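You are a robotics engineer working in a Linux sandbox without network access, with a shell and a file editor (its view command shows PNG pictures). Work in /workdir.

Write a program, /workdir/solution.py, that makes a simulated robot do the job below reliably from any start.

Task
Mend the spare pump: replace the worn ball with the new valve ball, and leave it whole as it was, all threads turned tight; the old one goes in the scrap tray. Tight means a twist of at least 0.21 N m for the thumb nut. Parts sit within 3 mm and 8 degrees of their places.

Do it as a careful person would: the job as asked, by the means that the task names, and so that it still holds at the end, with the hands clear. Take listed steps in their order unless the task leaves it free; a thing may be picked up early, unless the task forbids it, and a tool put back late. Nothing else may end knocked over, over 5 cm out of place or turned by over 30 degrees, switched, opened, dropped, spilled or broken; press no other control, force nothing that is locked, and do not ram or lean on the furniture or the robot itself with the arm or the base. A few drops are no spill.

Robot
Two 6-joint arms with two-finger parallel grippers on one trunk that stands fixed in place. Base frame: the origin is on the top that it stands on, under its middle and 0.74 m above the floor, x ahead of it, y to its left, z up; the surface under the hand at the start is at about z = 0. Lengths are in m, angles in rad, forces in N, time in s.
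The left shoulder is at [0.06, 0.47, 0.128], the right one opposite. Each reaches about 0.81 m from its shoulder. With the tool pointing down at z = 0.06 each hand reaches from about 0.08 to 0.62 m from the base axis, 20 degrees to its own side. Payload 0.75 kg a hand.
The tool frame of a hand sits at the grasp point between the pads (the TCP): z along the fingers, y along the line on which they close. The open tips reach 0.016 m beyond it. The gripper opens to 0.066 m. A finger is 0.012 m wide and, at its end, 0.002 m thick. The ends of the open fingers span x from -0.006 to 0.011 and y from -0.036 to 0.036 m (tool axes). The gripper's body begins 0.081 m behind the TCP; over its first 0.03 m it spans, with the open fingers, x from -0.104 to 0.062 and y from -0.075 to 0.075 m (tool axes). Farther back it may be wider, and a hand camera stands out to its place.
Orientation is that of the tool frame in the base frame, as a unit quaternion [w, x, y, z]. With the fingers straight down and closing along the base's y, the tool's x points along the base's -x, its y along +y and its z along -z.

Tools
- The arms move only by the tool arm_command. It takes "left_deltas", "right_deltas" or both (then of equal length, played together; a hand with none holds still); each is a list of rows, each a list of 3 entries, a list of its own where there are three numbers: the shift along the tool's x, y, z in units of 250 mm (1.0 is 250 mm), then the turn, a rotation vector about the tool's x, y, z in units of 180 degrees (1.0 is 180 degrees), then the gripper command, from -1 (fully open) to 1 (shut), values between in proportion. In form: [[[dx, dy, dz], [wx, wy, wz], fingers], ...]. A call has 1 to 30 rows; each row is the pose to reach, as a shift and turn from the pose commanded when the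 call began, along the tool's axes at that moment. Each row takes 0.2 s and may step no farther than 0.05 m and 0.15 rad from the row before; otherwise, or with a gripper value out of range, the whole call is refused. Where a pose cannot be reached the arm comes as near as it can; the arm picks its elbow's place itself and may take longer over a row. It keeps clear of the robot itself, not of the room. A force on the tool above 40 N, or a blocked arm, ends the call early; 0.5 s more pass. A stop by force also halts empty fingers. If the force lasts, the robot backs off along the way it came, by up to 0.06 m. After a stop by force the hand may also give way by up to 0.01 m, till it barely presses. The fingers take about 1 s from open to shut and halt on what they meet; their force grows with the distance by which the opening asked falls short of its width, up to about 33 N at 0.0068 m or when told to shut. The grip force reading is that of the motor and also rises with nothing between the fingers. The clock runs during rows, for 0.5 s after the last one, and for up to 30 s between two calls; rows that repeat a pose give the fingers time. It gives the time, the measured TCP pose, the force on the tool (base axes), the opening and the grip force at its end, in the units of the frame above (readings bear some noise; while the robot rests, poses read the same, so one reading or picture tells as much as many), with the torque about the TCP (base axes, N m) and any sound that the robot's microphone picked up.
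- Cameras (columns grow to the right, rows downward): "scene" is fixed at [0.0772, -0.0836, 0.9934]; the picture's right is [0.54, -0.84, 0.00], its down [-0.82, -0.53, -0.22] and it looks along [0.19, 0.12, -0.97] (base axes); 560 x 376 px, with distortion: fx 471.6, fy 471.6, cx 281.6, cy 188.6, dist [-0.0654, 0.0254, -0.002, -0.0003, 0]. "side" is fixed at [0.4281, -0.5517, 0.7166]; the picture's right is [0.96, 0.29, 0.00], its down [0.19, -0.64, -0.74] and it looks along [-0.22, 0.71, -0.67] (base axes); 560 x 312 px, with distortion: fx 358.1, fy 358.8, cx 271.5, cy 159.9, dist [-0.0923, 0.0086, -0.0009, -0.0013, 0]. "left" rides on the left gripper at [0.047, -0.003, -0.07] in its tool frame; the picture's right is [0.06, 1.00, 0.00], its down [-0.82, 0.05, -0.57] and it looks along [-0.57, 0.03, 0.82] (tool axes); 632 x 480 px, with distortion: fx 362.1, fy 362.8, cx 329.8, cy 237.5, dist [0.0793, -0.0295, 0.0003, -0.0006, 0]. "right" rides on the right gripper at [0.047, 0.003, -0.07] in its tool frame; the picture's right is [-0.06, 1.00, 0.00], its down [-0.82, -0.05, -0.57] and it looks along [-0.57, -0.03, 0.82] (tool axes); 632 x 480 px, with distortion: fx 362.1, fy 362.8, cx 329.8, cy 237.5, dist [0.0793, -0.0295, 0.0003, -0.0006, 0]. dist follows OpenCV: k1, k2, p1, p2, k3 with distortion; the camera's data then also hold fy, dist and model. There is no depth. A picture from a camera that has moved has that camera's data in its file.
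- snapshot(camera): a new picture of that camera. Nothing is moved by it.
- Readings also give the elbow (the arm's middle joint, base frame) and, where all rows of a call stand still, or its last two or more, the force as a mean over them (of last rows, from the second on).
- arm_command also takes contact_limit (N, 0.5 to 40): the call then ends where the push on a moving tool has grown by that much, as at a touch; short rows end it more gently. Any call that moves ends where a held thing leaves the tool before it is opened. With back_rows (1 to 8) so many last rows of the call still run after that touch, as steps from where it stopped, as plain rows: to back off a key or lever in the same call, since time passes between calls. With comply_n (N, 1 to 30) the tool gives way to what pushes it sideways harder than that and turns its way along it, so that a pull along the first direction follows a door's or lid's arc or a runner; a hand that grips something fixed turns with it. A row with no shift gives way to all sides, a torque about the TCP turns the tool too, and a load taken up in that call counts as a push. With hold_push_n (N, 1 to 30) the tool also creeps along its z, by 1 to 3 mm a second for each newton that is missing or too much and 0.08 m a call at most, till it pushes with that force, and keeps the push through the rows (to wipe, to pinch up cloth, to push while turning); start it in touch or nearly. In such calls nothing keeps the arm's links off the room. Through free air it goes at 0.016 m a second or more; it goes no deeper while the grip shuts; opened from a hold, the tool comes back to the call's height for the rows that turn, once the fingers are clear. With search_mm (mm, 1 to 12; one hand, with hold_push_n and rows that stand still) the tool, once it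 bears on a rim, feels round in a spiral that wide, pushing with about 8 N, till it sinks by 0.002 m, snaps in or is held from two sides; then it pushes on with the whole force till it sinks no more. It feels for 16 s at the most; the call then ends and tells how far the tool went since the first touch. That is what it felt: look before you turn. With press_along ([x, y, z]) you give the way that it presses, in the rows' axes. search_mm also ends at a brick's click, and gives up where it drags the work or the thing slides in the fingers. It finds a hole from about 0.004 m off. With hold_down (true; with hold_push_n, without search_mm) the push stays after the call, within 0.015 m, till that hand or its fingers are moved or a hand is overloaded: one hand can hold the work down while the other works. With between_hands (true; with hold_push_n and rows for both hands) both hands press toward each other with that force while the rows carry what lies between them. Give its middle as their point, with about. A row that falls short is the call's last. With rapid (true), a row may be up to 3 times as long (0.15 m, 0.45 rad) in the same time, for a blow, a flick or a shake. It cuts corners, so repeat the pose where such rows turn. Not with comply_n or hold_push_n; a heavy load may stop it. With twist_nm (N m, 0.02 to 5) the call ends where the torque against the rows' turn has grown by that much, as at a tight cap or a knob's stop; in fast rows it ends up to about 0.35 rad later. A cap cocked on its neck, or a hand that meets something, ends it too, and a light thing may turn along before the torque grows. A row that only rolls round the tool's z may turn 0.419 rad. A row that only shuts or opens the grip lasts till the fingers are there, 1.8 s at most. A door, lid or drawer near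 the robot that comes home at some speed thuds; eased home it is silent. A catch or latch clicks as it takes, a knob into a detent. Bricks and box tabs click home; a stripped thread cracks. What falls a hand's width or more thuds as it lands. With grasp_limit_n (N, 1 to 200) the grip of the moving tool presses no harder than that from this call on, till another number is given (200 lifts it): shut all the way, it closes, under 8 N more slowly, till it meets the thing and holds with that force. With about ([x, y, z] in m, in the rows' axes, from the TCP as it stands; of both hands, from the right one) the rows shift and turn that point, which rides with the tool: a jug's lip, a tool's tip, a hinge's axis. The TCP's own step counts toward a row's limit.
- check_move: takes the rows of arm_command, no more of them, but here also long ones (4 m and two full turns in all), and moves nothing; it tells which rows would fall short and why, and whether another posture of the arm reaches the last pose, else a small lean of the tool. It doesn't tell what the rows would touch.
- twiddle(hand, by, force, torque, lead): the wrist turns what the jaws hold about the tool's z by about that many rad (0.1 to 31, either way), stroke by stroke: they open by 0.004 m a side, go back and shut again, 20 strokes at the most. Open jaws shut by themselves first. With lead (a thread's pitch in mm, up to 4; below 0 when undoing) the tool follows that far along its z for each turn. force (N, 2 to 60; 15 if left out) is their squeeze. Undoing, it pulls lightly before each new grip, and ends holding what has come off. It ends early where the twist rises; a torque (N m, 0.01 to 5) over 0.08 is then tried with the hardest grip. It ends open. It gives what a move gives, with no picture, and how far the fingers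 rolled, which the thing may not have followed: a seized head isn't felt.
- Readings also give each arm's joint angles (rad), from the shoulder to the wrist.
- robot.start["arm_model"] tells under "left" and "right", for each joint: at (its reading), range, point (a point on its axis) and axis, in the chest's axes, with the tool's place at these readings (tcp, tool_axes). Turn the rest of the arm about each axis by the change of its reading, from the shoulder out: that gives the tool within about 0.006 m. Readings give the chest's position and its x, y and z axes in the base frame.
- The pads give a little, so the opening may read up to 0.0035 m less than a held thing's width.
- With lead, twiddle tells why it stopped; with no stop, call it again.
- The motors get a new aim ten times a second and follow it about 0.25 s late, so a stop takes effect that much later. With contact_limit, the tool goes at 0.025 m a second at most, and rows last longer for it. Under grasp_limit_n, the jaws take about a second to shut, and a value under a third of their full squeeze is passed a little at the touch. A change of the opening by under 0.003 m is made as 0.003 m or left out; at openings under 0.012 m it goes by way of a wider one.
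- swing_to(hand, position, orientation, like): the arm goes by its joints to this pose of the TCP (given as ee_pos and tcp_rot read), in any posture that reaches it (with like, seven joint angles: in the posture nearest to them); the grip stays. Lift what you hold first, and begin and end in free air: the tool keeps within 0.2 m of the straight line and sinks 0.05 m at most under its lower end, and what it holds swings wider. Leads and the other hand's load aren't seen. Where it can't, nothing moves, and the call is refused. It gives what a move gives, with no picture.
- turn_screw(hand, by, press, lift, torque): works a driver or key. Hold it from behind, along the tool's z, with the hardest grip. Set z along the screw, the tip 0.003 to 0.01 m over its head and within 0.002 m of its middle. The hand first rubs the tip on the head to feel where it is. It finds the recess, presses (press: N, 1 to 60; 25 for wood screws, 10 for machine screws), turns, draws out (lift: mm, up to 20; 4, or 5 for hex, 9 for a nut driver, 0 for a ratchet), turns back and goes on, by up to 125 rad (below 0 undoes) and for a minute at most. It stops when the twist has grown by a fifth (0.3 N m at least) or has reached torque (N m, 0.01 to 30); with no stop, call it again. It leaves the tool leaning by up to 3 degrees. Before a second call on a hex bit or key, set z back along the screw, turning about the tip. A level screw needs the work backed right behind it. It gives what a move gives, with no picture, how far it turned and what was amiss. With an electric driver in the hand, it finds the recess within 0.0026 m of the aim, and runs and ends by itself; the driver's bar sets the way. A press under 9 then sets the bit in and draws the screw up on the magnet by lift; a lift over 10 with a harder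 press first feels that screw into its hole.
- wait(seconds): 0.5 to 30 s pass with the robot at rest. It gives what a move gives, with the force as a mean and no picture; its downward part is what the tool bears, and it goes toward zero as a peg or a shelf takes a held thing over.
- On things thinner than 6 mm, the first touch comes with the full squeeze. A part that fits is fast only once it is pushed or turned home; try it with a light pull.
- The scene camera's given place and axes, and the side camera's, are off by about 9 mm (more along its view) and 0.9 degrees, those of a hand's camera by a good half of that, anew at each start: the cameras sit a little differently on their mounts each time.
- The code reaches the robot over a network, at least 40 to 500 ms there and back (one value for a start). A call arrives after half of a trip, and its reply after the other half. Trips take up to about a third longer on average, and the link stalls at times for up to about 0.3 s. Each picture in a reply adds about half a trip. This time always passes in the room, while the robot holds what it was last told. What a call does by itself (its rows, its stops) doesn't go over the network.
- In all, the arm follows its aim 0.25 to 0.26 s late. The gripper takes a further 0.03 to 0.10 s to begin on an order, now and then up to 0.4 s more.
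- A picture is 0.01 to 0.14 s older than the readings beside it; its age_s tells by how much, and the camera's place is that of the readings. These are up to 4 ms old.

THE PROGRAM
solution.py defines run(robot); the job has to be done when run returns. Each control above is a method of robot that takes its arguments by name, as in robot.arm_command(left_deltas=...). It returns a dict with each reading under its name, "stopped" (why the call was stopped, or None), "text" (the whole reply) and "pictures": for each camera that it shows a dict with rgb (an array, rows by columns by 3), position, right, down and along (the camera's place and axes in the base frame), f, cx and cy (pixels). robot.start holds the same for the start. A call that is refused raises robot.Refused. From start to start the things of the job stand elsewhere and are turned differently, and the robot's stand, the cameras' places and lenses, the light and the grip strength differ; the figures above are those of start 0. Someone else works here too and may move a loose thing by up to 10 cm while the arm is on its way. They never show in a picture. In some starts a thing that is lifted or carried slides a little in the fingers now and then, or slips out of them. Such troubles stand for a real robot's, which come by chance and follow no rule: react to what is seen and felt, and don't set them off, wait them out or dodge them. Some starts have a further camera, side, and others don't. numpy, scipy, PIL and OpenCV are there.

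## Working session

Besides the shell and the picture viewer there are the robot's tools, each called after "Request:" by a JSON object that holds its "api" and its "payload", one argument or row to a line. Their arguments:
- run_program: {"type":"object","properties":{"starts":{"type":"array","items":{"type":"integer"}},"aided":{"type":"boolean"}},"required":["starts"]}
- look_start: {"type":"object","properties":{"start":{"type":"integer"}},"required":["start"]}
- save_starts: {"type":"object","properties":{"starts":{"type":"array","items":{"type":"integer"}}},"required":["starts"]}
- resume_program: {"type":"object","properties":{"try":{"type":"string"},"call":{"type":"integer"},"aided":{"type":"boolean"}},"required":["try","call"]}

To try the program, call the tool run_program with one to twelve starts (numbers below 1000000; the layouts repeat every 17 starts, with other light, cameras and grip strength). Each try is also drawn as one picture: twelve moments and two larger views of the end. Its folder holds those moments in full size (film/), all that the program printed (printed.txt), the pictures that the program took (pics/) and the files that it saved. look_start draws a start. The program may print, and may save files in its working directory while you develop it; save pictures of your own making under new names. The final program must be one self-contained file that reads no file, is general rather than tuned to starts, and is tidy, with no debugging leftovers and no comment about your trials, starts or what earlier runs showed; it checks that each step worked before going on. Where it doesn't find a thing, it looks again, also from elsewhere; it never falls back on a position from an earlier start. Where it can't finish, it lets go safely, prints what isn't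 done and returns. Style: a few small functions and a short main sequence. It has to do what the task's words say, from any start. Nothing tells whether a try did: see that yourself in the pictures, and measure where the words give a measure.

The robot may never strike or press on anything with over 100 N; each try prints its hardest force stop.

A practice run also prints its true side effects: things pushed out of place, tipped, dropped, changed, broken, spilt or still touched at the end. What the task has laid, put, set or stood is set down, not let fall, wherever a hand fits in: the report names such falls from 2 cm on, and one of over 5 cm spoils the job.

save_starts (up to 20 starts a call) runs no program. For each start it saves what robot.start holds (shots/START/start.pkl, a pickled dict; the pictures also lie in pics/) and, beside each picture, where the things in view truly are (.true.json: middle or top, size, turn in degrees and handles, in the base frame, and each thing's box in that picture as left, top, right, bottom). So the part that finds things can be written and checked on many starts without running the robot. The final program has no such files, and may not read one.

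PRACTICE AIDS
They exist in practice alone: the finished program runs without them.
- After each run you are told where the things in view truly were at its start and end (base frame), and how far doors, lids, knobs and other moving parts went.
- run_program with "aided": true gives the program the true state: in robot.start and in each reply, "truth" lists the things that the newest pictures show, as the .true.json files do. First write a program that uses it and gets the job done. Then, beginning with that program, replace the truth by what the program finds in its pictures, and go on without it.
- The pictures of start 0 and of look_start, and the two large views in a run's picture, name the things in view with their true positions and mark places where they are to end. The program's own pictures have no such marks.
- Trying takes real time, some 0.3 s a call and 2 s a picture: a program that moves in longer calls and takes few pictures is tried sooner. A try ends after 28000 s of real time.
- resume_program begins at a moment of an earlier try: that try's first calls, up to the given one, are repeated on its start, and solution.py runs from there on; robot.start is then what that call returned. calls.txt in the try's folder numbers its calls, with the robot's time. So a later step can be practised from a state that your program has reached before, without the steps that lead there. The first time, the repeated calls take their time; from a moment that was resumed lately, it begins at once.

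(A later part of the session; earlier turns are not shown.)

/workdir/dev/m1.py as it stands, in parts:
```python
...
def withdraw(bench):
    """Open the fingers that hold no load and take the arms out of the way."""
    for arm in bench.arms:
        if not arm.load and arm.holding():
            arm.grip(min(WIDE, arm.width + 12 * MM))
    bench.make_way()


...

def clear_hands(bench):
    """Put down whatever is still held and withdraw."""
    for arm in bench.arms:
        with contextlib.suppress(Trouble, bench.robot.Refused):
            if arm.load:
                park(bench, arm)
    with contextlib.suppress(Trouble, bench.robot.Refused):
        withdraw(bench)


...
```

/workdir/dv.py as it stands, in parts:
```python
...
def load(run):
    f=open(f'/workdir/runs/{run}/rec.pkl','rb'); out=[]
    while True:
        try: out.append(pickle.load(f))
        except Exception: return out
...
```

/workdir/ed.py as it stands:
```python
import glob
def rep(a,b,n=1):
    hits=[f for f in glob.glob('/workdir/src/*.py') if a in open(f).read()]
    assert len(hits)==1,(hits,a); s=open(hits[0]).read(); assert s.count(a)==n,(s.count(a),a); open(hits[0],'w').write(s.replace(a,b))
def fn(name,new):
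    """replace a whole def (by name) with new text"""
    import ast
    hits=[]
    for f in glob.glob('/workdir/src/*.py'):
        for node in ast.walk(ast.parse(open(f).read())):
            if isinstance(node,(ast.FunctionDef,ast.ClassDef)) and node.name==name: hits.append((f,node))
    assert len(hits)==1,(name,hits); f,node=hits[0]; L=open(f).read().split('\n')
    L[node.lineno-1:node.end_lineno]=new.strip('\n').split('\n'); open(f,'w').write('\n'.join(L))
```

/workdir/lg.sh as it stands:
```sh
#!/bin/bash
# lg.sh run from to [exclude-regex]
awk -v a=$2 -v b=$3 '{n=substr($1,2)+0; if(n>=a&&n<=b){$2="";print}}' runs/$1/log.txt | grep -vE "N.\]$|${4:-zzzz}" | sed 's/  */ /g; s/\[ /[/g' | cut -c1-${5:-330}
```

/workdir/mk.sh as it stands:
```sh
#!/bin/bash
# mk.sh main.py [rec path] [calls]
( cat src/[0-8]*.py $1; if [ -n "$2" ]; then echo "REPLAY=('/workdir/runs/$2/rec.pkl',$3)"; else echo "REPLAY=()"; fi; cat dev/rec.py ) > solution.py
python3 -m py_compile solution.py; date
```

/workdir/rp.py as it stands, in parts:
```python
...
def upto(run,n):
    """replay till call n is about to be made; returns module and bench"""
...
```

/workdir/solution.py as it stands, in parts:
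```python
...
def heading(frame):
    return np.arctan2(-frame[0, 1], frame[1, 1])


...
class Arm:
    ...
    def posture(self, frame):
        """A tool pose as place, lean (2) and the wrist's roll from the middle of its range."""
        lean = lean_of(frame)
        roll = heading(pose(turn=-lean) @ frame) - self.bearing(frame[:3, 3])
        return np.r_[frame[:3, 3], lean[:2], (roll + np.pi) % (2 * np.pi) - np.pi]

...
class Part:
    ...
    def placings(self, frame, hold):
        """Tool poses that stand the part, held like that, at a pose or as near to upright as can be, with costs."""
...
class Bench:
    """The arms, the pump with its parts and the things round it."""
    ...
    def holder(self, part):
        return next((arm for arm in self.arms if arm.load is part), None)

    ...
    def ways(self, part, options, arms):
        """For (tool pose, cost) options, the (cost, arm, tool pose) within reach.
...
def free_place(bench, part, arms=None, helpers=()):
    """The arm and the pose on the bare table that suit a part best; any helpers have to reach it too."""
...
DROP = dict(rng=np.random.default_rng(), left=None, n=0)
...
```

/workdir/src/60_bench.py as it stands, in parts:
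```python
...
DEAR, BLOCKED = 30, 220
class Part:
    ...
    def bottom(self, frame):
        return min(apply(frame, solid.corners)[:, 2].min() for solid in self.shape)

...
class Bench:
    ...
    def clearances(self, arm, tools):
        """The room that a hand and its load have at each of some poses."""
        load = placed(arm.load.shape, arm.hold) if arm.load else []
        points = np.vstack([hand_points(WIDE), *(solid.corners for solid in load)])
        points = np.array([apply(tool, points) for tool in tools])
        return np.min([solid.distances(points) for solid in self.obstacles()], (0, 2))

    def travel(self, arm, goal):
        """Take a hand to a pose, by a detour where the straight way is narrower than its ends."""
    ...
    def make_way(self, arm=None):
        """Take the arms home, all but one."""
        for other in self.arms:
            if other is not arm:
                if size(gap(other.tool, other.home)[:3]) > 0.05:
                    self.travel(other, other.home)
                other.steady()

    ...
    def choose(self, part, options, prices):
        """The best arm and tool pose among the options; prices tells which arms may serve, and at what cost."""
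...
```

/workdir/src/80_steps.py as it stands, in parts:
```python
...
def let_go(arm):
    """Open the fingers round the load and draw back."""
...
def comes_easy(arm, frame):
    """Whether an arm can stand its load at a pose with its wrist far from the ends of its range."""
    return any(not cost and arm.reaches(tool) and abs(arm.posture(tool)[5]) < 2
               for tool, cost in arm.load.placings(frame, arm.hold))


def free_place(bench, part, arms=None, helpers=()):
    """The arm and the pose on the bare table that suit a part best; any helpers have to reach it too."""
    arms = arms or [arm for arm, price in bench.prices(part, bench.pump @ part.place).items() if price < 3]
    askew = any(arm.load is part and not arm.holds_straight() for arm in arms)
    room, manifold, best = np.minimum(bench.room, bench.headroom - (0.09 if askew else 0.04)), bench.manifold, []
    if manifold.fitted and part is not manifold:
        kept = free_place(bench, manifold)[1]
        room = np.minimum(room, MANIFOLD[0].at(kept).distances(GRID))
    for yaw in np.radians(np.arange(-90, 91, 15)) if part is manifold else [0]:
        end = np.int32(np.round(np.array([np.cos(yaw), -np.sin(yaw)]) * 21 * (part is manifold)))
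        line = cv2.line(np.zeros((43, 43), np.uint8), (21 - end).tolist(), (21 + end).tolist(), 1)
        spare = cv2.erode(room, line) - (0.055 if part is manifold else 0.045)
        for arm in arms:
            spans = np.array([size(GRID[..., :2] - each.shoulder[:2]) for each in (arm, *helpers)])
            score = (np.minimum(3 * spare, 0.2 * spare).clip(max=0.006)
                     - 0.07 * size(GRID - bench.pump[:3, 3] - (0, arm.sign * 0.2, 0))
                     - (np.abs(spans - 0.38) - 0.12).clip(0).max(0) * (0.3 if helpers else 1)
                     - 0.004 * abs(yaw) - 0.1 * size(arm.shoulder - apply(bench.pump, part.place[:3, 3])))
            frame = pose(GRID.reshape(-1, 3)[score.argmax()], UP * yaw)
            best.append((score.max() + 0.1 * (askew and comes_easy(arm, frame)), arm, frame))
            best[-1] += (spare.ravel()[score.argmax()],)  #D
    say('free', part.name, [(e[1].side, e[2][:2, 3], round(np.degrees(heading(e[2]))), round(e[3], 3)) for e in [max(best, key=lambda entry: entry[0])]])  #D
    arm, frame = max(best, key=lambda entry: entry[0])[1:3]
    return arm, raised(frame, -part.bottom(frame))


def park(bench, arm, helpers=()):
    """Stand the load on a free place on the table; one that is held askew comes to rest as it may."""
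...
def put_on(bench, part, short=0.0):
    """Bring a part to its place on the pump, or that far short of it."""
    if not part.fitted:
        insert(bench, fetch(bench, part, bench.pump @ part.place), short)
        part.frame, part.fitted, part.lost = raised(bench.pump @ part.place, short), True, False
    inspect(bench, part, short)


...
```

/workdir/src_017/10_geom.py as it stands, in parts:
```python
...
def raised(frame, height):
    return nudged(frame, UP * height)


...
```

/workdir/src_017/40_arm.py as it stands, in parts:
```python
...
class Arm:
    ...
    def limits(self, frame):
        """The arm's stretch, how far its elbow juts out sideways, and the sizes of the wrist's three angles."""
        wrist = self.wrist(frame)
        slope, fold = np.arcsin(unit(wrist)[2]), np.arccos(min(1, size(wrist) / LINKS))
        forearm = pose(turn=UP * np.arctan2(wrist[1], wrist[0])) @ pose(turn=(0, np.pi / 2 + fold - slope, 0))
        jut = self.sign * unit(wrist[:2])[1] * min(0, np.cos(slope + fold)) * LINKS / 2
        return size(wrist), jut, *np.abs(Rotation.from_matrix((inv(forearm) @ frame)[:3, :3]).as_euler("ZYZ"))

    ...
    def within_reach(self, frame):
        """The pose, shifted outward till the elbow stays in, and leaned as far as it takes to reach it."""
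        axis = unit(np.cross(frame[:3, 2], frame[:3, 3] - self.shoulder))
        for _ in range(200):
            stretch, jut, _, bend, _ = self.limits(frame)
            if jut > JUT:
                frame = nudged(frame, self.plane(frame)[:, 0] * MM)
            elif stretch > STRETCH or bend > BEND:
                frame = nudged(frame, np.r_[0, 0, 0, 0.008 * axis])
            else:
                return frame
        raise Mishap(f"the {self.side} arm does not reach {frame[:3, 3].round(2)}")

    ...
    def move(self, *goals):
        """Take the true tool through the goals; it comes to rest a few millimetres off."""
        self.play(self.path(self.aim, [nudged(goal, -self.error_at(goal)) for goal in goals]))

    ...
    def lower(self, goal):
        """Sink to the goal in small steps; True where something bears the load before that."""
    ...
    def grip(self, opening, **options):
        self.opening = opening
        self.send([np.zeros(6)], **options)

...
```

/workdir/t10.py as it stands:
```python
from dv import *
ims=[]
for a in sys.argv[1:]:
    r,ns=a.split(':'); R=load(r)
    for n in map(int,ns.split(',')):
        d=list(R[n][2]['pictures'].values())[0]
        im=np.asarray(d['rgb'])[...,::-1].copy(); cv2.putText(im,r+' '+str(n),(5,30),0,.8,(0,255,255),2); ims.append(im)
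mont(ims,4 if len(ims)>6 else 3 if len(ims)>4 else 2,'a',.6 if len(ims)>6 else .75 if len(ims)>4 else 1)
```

```bash
cd /workdir && ./lg.sh 025_start168 256 296 "settle|lower|lift" 200 | grep -v "fit 7" | head -70; python3 t10.py 025_start168:275,281,286,291
```

```text
#256 recognised manifold 0.640403556570081
#256 found manifold [117.4 195.1 4. ] tilt [0.6 0.7] yaw -31.3 true [120. 192. 37.] 1
#256 plan manifold left 9.9 [-6. -10. 21.]
#258 recognised manifold 0.7580231180198974
#258 spot manifold [114.8 192.1 3.6] tilt [1.2 1.3] yaw -31.6 true [120. 192. 37.] 1
#260 spot manifold [115.2 191.9 3. ] tilt [1.1 1.2] yaw -31.6 true [120. 192. 37.] 1
#269 spot manifold [115.4 192.1 2.9] tilt [1.2 1.3] yaw -31.6 true [120. 192. 37.] 1
#270 grip l z68.1 lag -2,4,-7 f 0,1,0 tq 0.03 w 29.1
#271 hold -0.1,0.3,-0.2 -0.2,0.1,0.0 [-0.2049 0.0187 -0.9786 0.0114 -0.0009 0.064 ]
#271 plan manifold left 54.1 [-1. 12. -101.]
#275 hold -1.0,0.9,5.7 -1.2,-2.0,-1.3 [-0.171 0.0018 -0.9853 0.0104 -0. 0.0697]
#275 fit 18 0.0
#275 fit 18 0.0
#275 MISHAP the left hand's camera does not make out the pump
#278 hold -0.1,-0.0,-0.1 0.1,-0.1,-0.0 [-0.1691 0.0028 -0.9856 0.0103 -0.0001 0.0696]
#278 plan manifold left 24.3 [-0. -10. 78.]
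#281 hold -0.3,-0.1,4.5 -0.7,-0.8,-4.6 [-0.1558 0.0041 -0.9878 0.0099 -0.0002 0.0741]
#281 fit 18 0.0
#281 fit 18 0.0
#281 MISHAP the left hand's camera does not make out the pump
#283 hold -0.2,0.1,-0.1 -0.1,-0.1,0.0 [-0.1533 0.0031 -0.9882 0.0098 -0.0001 0.074 ]
#283 plan manifold left 29.4 [-1. -9. 74.]
#286 hold 0.0,0.0,0.1 -0.0,0.1,-0.0 [-0.1557 0.0028 -0.9878 0.0098 -0.0001 0.0741]
#286 fit 18 0.0
#286 fit 18 0.0
#286 MISHAP the left hand's camera does not make out the pump
#288 hold -0.1,0.1,-0.1 -0.1,-0.1,-0.0 [-0.1533 0.0019 -0.9882 0.0097 -0. 0.074 ]
#288 plan manifold left 41.3 [-1. -9. 74.]
#291 hold 0.0,0.0,0.1 -0.0,0.2,0.0 [-0.156 0.0013 -0.9878 0.0097 -0. 0.0741]
#291 fit 18 0.0
#291 fit 18 0.0
#291 MISHAP the left hand's camera does not make out the pump
#291 free manifold [('left', array([0.325, 0.41 ]), 45, np.float64(-0.0))]
#291 plan manifold left 2.9 [6. -7. 52.]
#293 hold -0.0,0.0,-0.1 -0.0,-0.0,-0.0 [-0.1554 0.001 -0.9879 0.0097 -0. 0.074 ]
```

View /workdir/view/a.jpg

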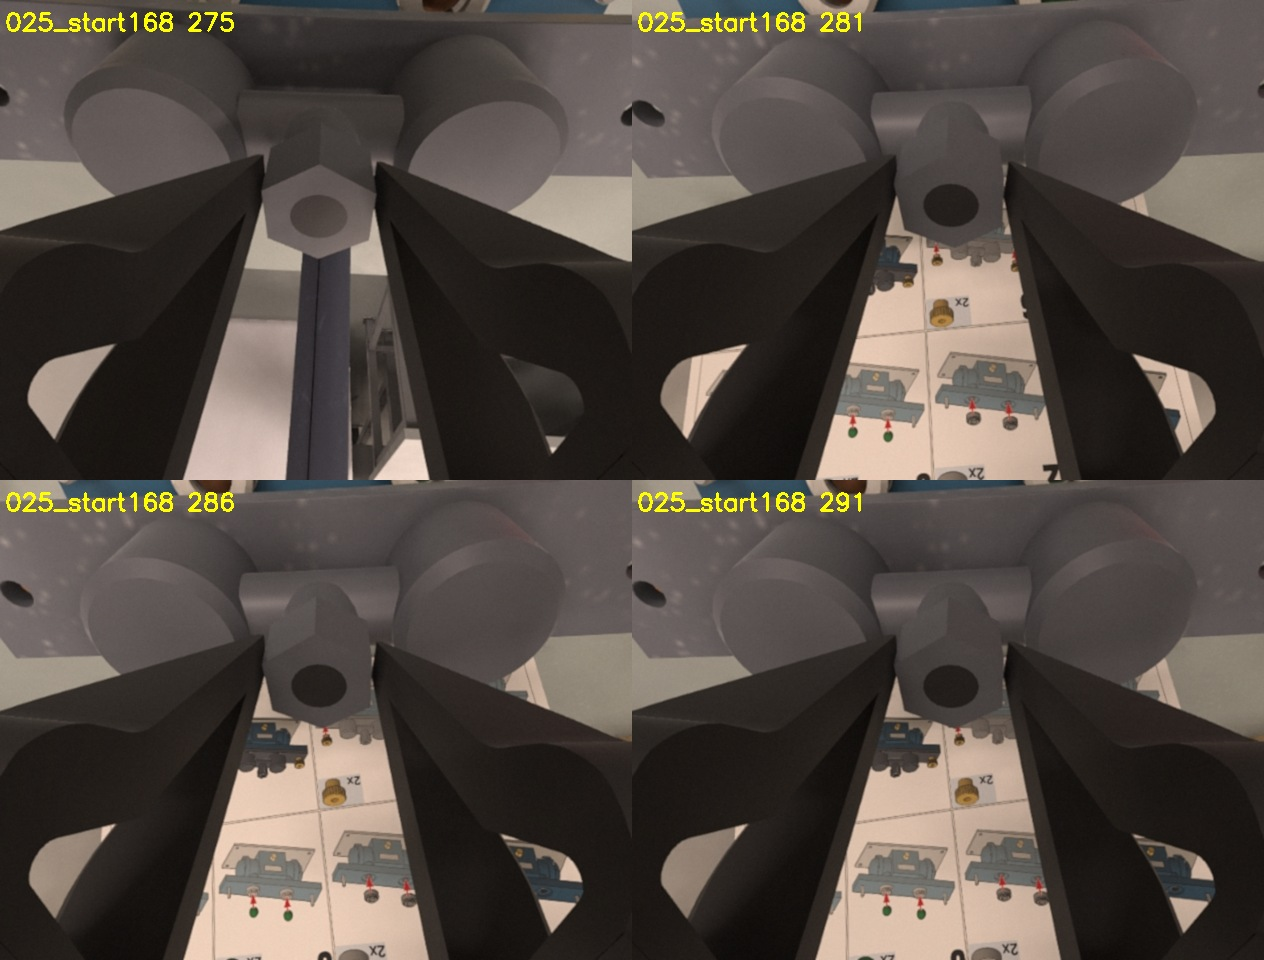

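```bash
cd /workdir && cat > t39.py <<'E'
import sys,pickle,numpy as np,importlib.util,time
from dv import load
spec=importlib.util.spec_from_file_location('S','solution.py'); S=importlib.util.module_from_spec(spec); spec.loader.exec_module(S)
S.say=lambda *a: print('  ',*a)
def state(run):
    R=type('R',(),dict(start=pickle.load(open(f'runs/{run}/rec.pkl','rb'))))
    b=S.Bench(R); d=pickle.load(open(f'cache/st_{run}.pkl','rb'))
    for p,x in zip(b.parts,d.pop('parts')): p.frame,p.fitted,p.lost,p.place=x
    for a,x in zip(b.arms,d.pop('arms')): a.error,a.read,a.hold=x[:3]; a.load=b.manifold if x[3] else None
    b.__dict__.update(d); return b
if __name__=='__main__':
  for run in ('025_start156','025_start159'):
    b=state(run); part=b.manifold; arm=b.holder(part); print(run,'tray',b.tray[:2,3],'rest',b.rest[:2,3],'leaf',b.leaflet[:2,3],[p.frame[:2,3].round(2) for p in b.parts])
    ce=S.comes_easy
    def c2(*a):
        frame=a[-1]
        try: w=[(round(x[0]),np.degrees(arm.posture(x[2])[3:]).round().tolist()) for x in b.ways(part,part.placings(frame,arm.hold),[arm])]
        except S.Mishap: w=None
        print(frame[:2,3].round(3),round(np.degrees(S.heading(frame))),ce(*a),w); return ce(*a)
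    S.comes_easy=c2; t=time.time(); S.free_place(b,part,[arm]); print(time.time()-t); S.comes_easy=ce
E
OMP_NUM_THREADS=1 python3 t39.py
```

```text
025_start156 tray [0.325 0.245] rest [ 0.38  -0.285] leaf [0.62 0.  ] [array([0.19, 0.2 ]), array([ 0.27, -0.28]), array([ 0.29, -0.08]), array([0.29, 0.01]), array([ 0.46, -0.24]), array([ 0.29, -0.08]), array([ 0.21, -0.16])]
[ 0.36 -0.4 ] -90 True [(9, [-52.0, -0.0, -16.0])]
[ 0.48  -0.395] -75 True [(7, [-50.0, -13.0, 3.0])]
[ 0.49 -0.39] -60 True [(7, [-45.0, -26.0, 17.0])]
[ 0.07  -0.155] -45 True [(514, [-37.0, -37.0, -45.0])]
[ 0.09 -0.16] -30 True [(422, [-26.0, -45.0, -27.0])]
[ 0.115 -0.155] -15 True [(382, [-13.0, -50.0, -8.0])]
[ 0.54 -0.46] 0 False None
[ 0.555 -0.46 ] 15 False None
[ 0.545 -0.485] 30 False None
[ 0.5   -0.475] 45 False None
[ 0.505 -0.465] 60 False [(58, [-45.0, 26.0, -33.0])]
[ 0.51  -0.475] 75 False [(52, [-50.0, 13.0, -17.0])]
[ 0.36 -0.4 ] 90 False [(56, [-52.0, -0.0, -16.0])]
   free manifold [('right', array([ 0.09, -0.16]), -30, np.float64(-0.021))]
0.1567378044128418
025_start159 tray [0.32 0.25] rest [ 0.315 -0.225] leaf [0.53 0.02] [array([0.19, 0.24]), array([ 0.21, -0.22]), array([ 0.24, -0.02]), array([0.23, 0.07]), array([0.15, 0.09]), array([ 0.24, -0.02]), array([ 0.38, -0.06])]
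[0.38  0.385] -90 False [(472, [-52.0, -0.0, 12.0])]
[0.36 0.39] -75 False [(557, [-50.0, -14.0, 27.0]), (29, [50.0, 14.0, -148.0])]
[0.3  0.37] -60 False [(94, [45.0, 26.0, -125.0])]
[0.295 0.385] -45 True [(282, [37.0, 37.0, -114.0])]
[0.275 0.385] -30 True [(62, [26.0, 45.0, -98.0])]
[0.26  0.385] -15 True [(27, [13.0, 50.0, -83.0])]
[0.355 0.22 ] 0 True None
[0.345 0.25 ] 15 True [(311, [14.0, -50.0, 145.0]), (578, [-14.0, 50.0, -39.0])]
[0.33  0.415] 30 True [(225, [-26.0, 45.0, -51.0])]
[0.435 0.415] 45 True [(68, [37.0, -37.0, 145.0]), (362, [-37.0, 37.0, -39.0])]
[0.4   0.415] 60 True [(1239, [-45.0, 26.0, -23.0])]
[0.385 0.395] 75 True [(647, [-50.0, 13.0, -5.0])]
[0.38  0.385] 90 True [(425, [-52.0, -0.0, 12.0])]
   free manifold [('left', array([0.385, 0.395]), 75, np.float64(-0.01))]
0.174757719039917
```

```bash
cd /workdir && ./lg.sh 025_start167 269 296 "settle|lower|lift|fit" 200 | head -30; cat > t40.py <<'E'
import sys,pickle,numpy as np
from rp import *
run='025_start167'
S,b=upto(run,283)
arm=b.arms[1]; print(arm.posture(arm.aim),arm.limits(arm.aim),arm.load)
d={k:v for k,v in b.__dict__.items() if k in('pump','tray','rest','leaflet','room','headroom')}
d['parts']=[(p.frame,p.fitted,p.lost,p.place) for p in b.parts]; d['arms']=[(a.error,a.read,a.hold,a.load is not None) for a in b.arms]
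pickle.dump(d,open(f'cache/st_{run}.pkl','wb'))
E
OMP_NUM_THREADS=1 timeout 550 python3 t40.py
```

```text
#269 recognised manifold 0.9114486152605561
#269 found manifold [-192. -300.6 26.1] tilt [-15.9 54.8] yaw -73.8 true [-202. -267. 24.] 96
#269 plan manifold right 25.9 [6. -36. -98.]
#272 recognised manifold 0.8522101452862145
#272 spot manifold [-194.3 -294.4 31.9] tilt [-16.1 54.7] yaw -73.6 true [-202. -267. 24.] 96
#274 spot manifold [-194.3 -294.1 31. ] tilt [-16.2 54.6] yaw -73.5 true [-202. -267. 24.] 96
#280 spot manifold [-193.4 -292.7 30.9] tilt [-16.6 54.6] yaw -73.1 true [-202. -266. 24.] 96
#281 grip r z54.2 lag -0,-0,1 f -3,-0,8 tq -0.07 w 9.7
#282 hold -0.1,-0.3,0.1 0.1,0.3,0.1 [0.0044 0.9999 -0.0104 0.0138 -0.0048 0.0194]
#282 free manifold [('right', array([0.35, -0.47]), -60, np.float64(-0.034))]
#282 plan manifold right 3.0 [52. -5. -4.]
#282 MISHAP the right arm does not reach [0.12 -0.17 0.23]
#282 MISHAP the right arm does not reach [0.2 -0.19 0.25]
#282 MISHAP the right arm does not reach [0.2 -0.19 0.25]
#282 MISHAP the right arm does not reach [0.2 -0.19 0.25]
#282 free manifold [('right', array([0.35, -0.47]), -60, np.float64(-0.034))]
#282 plan manifold right 51.0 [52. -5. -4.]
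[-0.0041 -0.3261  0.0533  0.1046 -0.6516 -1.6403] (np.float64(0.23810746112091336), np.float64(-0.0), np.float64(0.44822408845330075), np.float64(1.3047119846671202), np.float64(2.441461557865115)) <S.Part object at 0x7f3e95c3fce0>
```

```bash
cd /workdir && grep -E "MISHAP|found|DROP|recognised|spot" runs/025_start158/log.txt | cut -c1-160 | sed -n '/DROP manifold/,$p' | head -24; tail -5 runs/025_start158/printed.txt; ls runs/025_start158 runs/025_start158/film | head -30
```

```text
#199 282.8 DROP manifold [0.247 0.19  0.187]
#200 283.8 MISHAP the manifold slipped out of the fingers
#204 293.6 recognised manifold 0.6604547417839223
#204 293.6 found manifold [114.1 204.8  15.5] tilt [-2.7  7.2] yaw -9.4 true [112. 209.  50.] 7
#206 304.4 recognised manifold 0.8561148712061658
#206 304.4 spot manifold [114.  202.8  15.9] tilt [-2.5  7. ] yaw -9.0 true [112. 209.  50.] 7
#208 310.2 spot manifold [114.2 203.1  15.8] tilt [-2.6  6.9] yaw -9.0 true [112. 209.  50.] 7
#213 313.8 spot manifold [114.1 203.5  15.7] tilt [-2.7  6.8] yaw -8.7 true [112. 209.  50.] 7
#216 318.4 DROP manifold [0.205 0.087 0.186]
#217 319.5 MISHAP the manifold slipped out of the fingers
#221 330.2 recognised manifold 0.5
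#221 330.2 found manifold NOT SEEN
#223 337.3 recognised manifold 0.5
#223 337.3 found manifold NOT SEEN
#226 350.4 recognised manifold 0.5
#226 350.4 found manifold NOT SEEN
#229 364.7 recognised manifold 0.5
#229 364.7 found manifold NOT SEEN
#233 380.1 recognised manifold 0.5
#233 380.1 found manifold NOT SEEN
#237 394.4 recognised manifold 0.5
#237 394.4 found manifold NOT SEEN
#240 406.8 recognised manifold 0.5
#240 406.8 found manifold NOT SEEN
the manifold is nowhere to be seen
wall 981 cpu 166 06:48:04
runs/025_start158:
calls.txt
film
film.png
log.txt
pics
printed.txt
rec.pkl
solution.py

runs/025_start158/film:
00_0s.png
01_26s.png
02_64s.png
03_95s.png
04_129s.png
05_183s.png
06_222s.png
07_286s.png
08_394s.png
09_489s.png
10_573s.png
11_659s.png
```

```bash
cd /workdir && sed -n 217,230p runs/025_start158/calls.txt | cut -c1-100; python3 t10.py 025_start158:219,221,223,226
```

```text
217 319.5 s arm_command
218 322.3 s arm_command
219 322.4 s snapshot
220 330.2 s arm_command
221 330.3 s snapshot
222 337.3 s arm_command
223 337.4 s snapshot
224 346.7 s arm_command
225 350.4 s arm_command
226 350.5 s snapshot
227 360.9 s arm_command
228 364.7 s arm_command
229 364.8 s snapshot
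230 373.7 s arm_command
```

View /workdir/view/a.jpg

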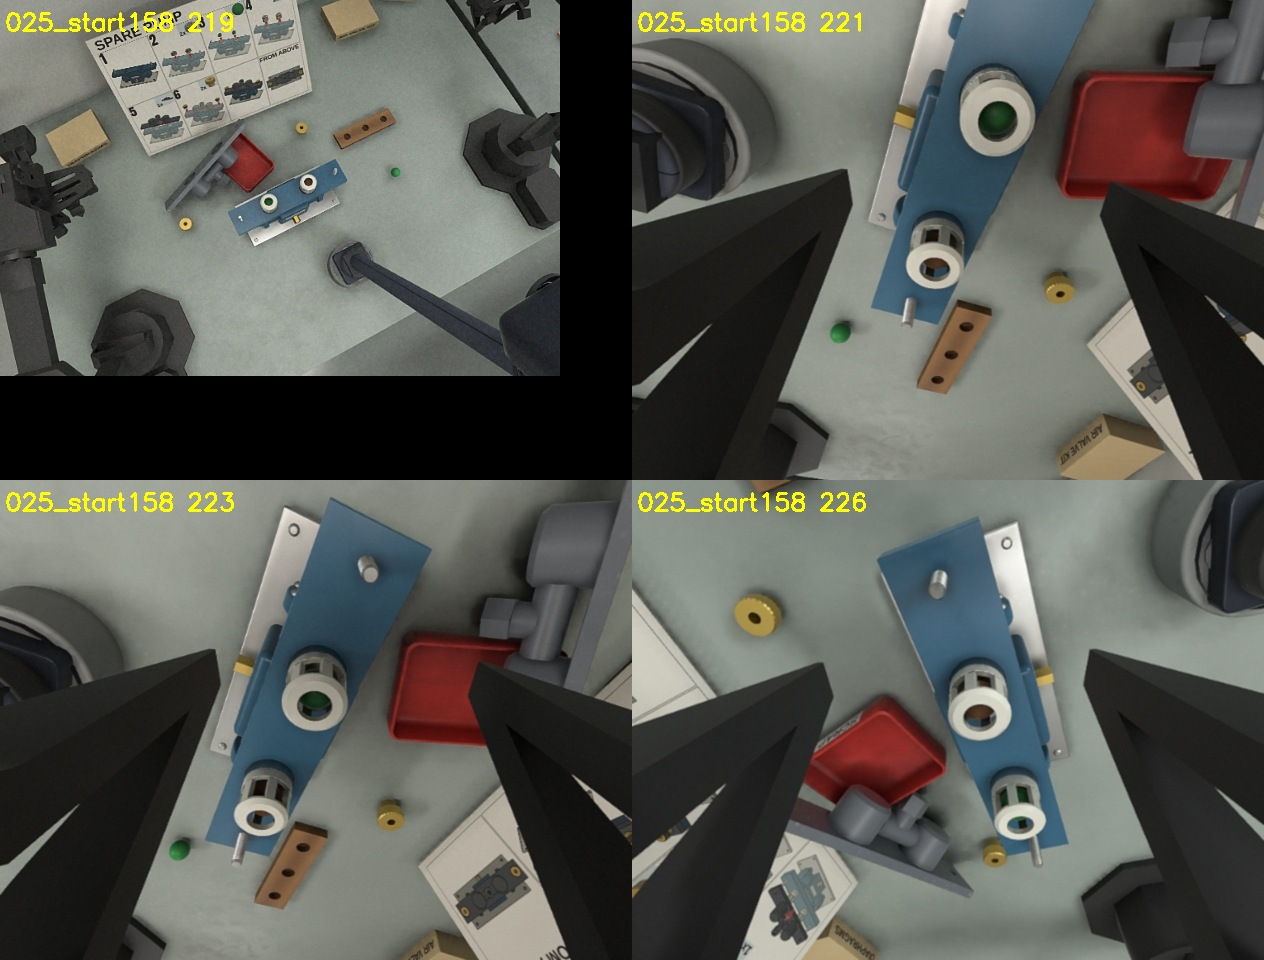

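```bash
cd /workdir && cp -r src src_025 && cp dev/m1.py dev/m1_025.py && python3 - <<'E'
from ed import *
fn('comes_easy','''
def effort(bench, arm, frame):
    """What it costs an arm to stand its load at a pose; a wrist near the end of its range counts against it."""
    with contextlib.suppress(Mishap):
        ways = bench.ways(arm.load, arm.load.placings(frame, arm.hold), [arm])
        return min(cost + 3 * DEAR * (abs(arm.posture(tool)[5]) > 2) for cost, _, tool in ways)
    return np.inf
''')
rep('''            best.append((score.max() + 0.1 * (askew and comes_easy(arm, frame)), arm, frame))
''','''            best.append((score.max() - (effort(bench, arm, frame) / 1000 if askew else 0), arm, frame))
''')
rep('''        for _ in range(200):
            stretch''','''        for _ in range(400):
            stretch''')
rep('''    """Bring a part to its place on the pump, or that far short of it."""
    if not part.fitted:
''','''    """Bring a part to its place on the pump, or that far short of it; every other attempt takes a fresh grip."""
    if bench.holder(part) and not bench.attempt % 2:
        park(bench, bench.holder(part))
    if not part.fitted:
''')
s=open('dev/m1.py').read()
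s=s.replace('''def clear_hands(bench):
    """Put down whatever is still held and withdraw."""
    for arm in bench.arms:
        with contextlib.suppress(Trouble, bench.robot.Refused):
            if arm.load:
                park(bench, arm)
''','''def lay_aside(bench, arm):
    """Lower the load, just as it is held, onto what is below the arm's home."""
    bench.make_way()
    arm.move(raised(arm.tool, 0.08 - arm.load.bottom(arm.load.frame)))
    if arm.lower(raised(arm.tool, -0.1)):
        let_go(arm)


def clear_hands(bench):
    """Put down whatever is still held and withdraw."""
    for put_down, arm in itertools.product((park, lay_aside), bench.arms):
        with contextlib.suppress(Trouble, bench.robot.Refused):
            if arm.load:
                put_down(bench, arm)
''')
open('dev/m1.py','w').write(s)
E
./mk.sh dev/m1.py; cat > t41.py <<'E'
from t39 import *
for run in ('025_start156','025_start159','025_start167'):
    b=state(run); part=b.manifold; arm=b.holder(part); arm.aim=arm.read; t=time.time()
    frame=S.free_place(b,part,[arm])[1]; tool=b.choose(part,part.placings(frame,arm.hold),{arm:0})[1]
    arm.play=lambda frames: print(len(frames),b.clearances(arm,frames).round(2), [f[:3,3].round(2) for f in frames[:14]])
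    try: b.travel(arm,S.raised(tool,.035))
    except S.Mishap as m: print(m)
    print(time.time()-t)
E
OMP_NUM_THREADS=1 python3 t41.py
```

```text
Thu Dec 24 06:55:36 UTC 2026
   free manifold [('right', array([ 0.505, -0.465]), 60, np.float64(-0.012))]
   plan manifold right 57.7 [-45.  26. -33.]
32 [0.03 0.06 0.08 0.1  0.12 0.12 0.11 0.1  0.09 0.08 0.07 0.07 0.06 0.05 0.06 0.07 0.09 0.09 0.08 0.08 0.07 0.07 0.08 0.09 0.1  0.09 0.08 0.06 0.06 0.06 0.04 0.03] [array([ 0.46, -0.24,  0.08]), array([ 0.46, -0.24,  0.12]), array([ 0.46, -0.24,  0.16]), array([ 0.46, -0.24,  0.2 ]), array([ 0.46, -0.24,  0.24]), array([ 0.46, -0.25,  0.24]), array([ 0.46, -0.26,  0.24]), array([ 0.47, -0.26,  0.24]), array([ 0.47, -0.27,  0.24]), array([ 0.47, -0.28,  0.24]), array([ 0.47, -0.29,  0.24]), array([ 0.48, -0.3 ,  0.24]), array([ 0.48, -0.31,  0.24]), array([ 0.48, -0.32,  0.24])]
0.7378139495849609
   free manifold [('left', array([0.275, 0.385]), -30, np.float64(-0.019))]
   plan manifold left 61.8 [ 26.  45. -98.]
21 [0.02 0.02 0.02 0.02 0.02 0.04 0.07 0.08 0.08 0.09 0.09 0.09 0.09 0.1  0.11 0.1  0.1  0.09 0.07 0.04 0.02] [array([0.14, 0.09, 0.09]), array([0.14, 0.09, 0.13]), array([0.14, 0.09, 0.17]), array([0.14, 0.09, 0.2 ]), array([0.14, 0.09, 0.24]), array([0.15, 0.12, 0.24]), array([0.16, 0.14, 0.24]), array([0.18, 0.17, 0.24]), array([0.19, 0.2 , 0.24]), array([0.21, 0.22, 0.24]), array([0.22, 0.25, 0.24]), array([0.24, 0.27, 0.24]), array([0.25, 0.3 , 0.24]), array([0.26, 0.32, 0.24])]
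0.3845555782318115
   free manifold [('right', array([ 0.35, -0.47]), -60, np.float64(-0.034))]
   plan manifold right 3.0 [52. -5. -4.]
20 [0.03 0.04 0.05 0.07 0.09 0.09 0.06 0.05 0.08 0.03 0.04 0.06 0.07 0.08 0.08 0.12 0.1  0.07 0.06 0.05] [array([-0.02, -0.33,  0.08]), array([-0.02, -0.33,  0.12]), array([-0.02, -0.33,  0.16]), array([-0.03, -0.31,  0.19]), array([-0.04, -0.3 ,  0.23]), array([-0.02, -0.25,  0.23]), array([ 0.03, -0.18,  0.23]), array([ 0.14, -0.13,  0.23]), array([ 0.27, -0.15,  0.23]), array([ 0.15, -0.4 ,  0.23]), array([ 0.19, -0.41,  0.23]), array([ 0.22, -0.43,  0.23]), array([ 0.26, -0.44,  0.23]), array([ 0.29, -0.46,  0.23])]
0.5891146659851074
```

```bash
cd /workdir && ./mk.sh dev/m1.py && grep -c "DROP\[" solution.py; OMP_NUM_THREADS=1 timeout 500 python3 mock.py 017_start132
```

```text
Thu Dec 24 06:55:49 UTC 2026
0
017_start132 The pump is mended.
wall 35 cpu 34 06:56:24
new ball right 14.6 [31. 18. 35.];
```

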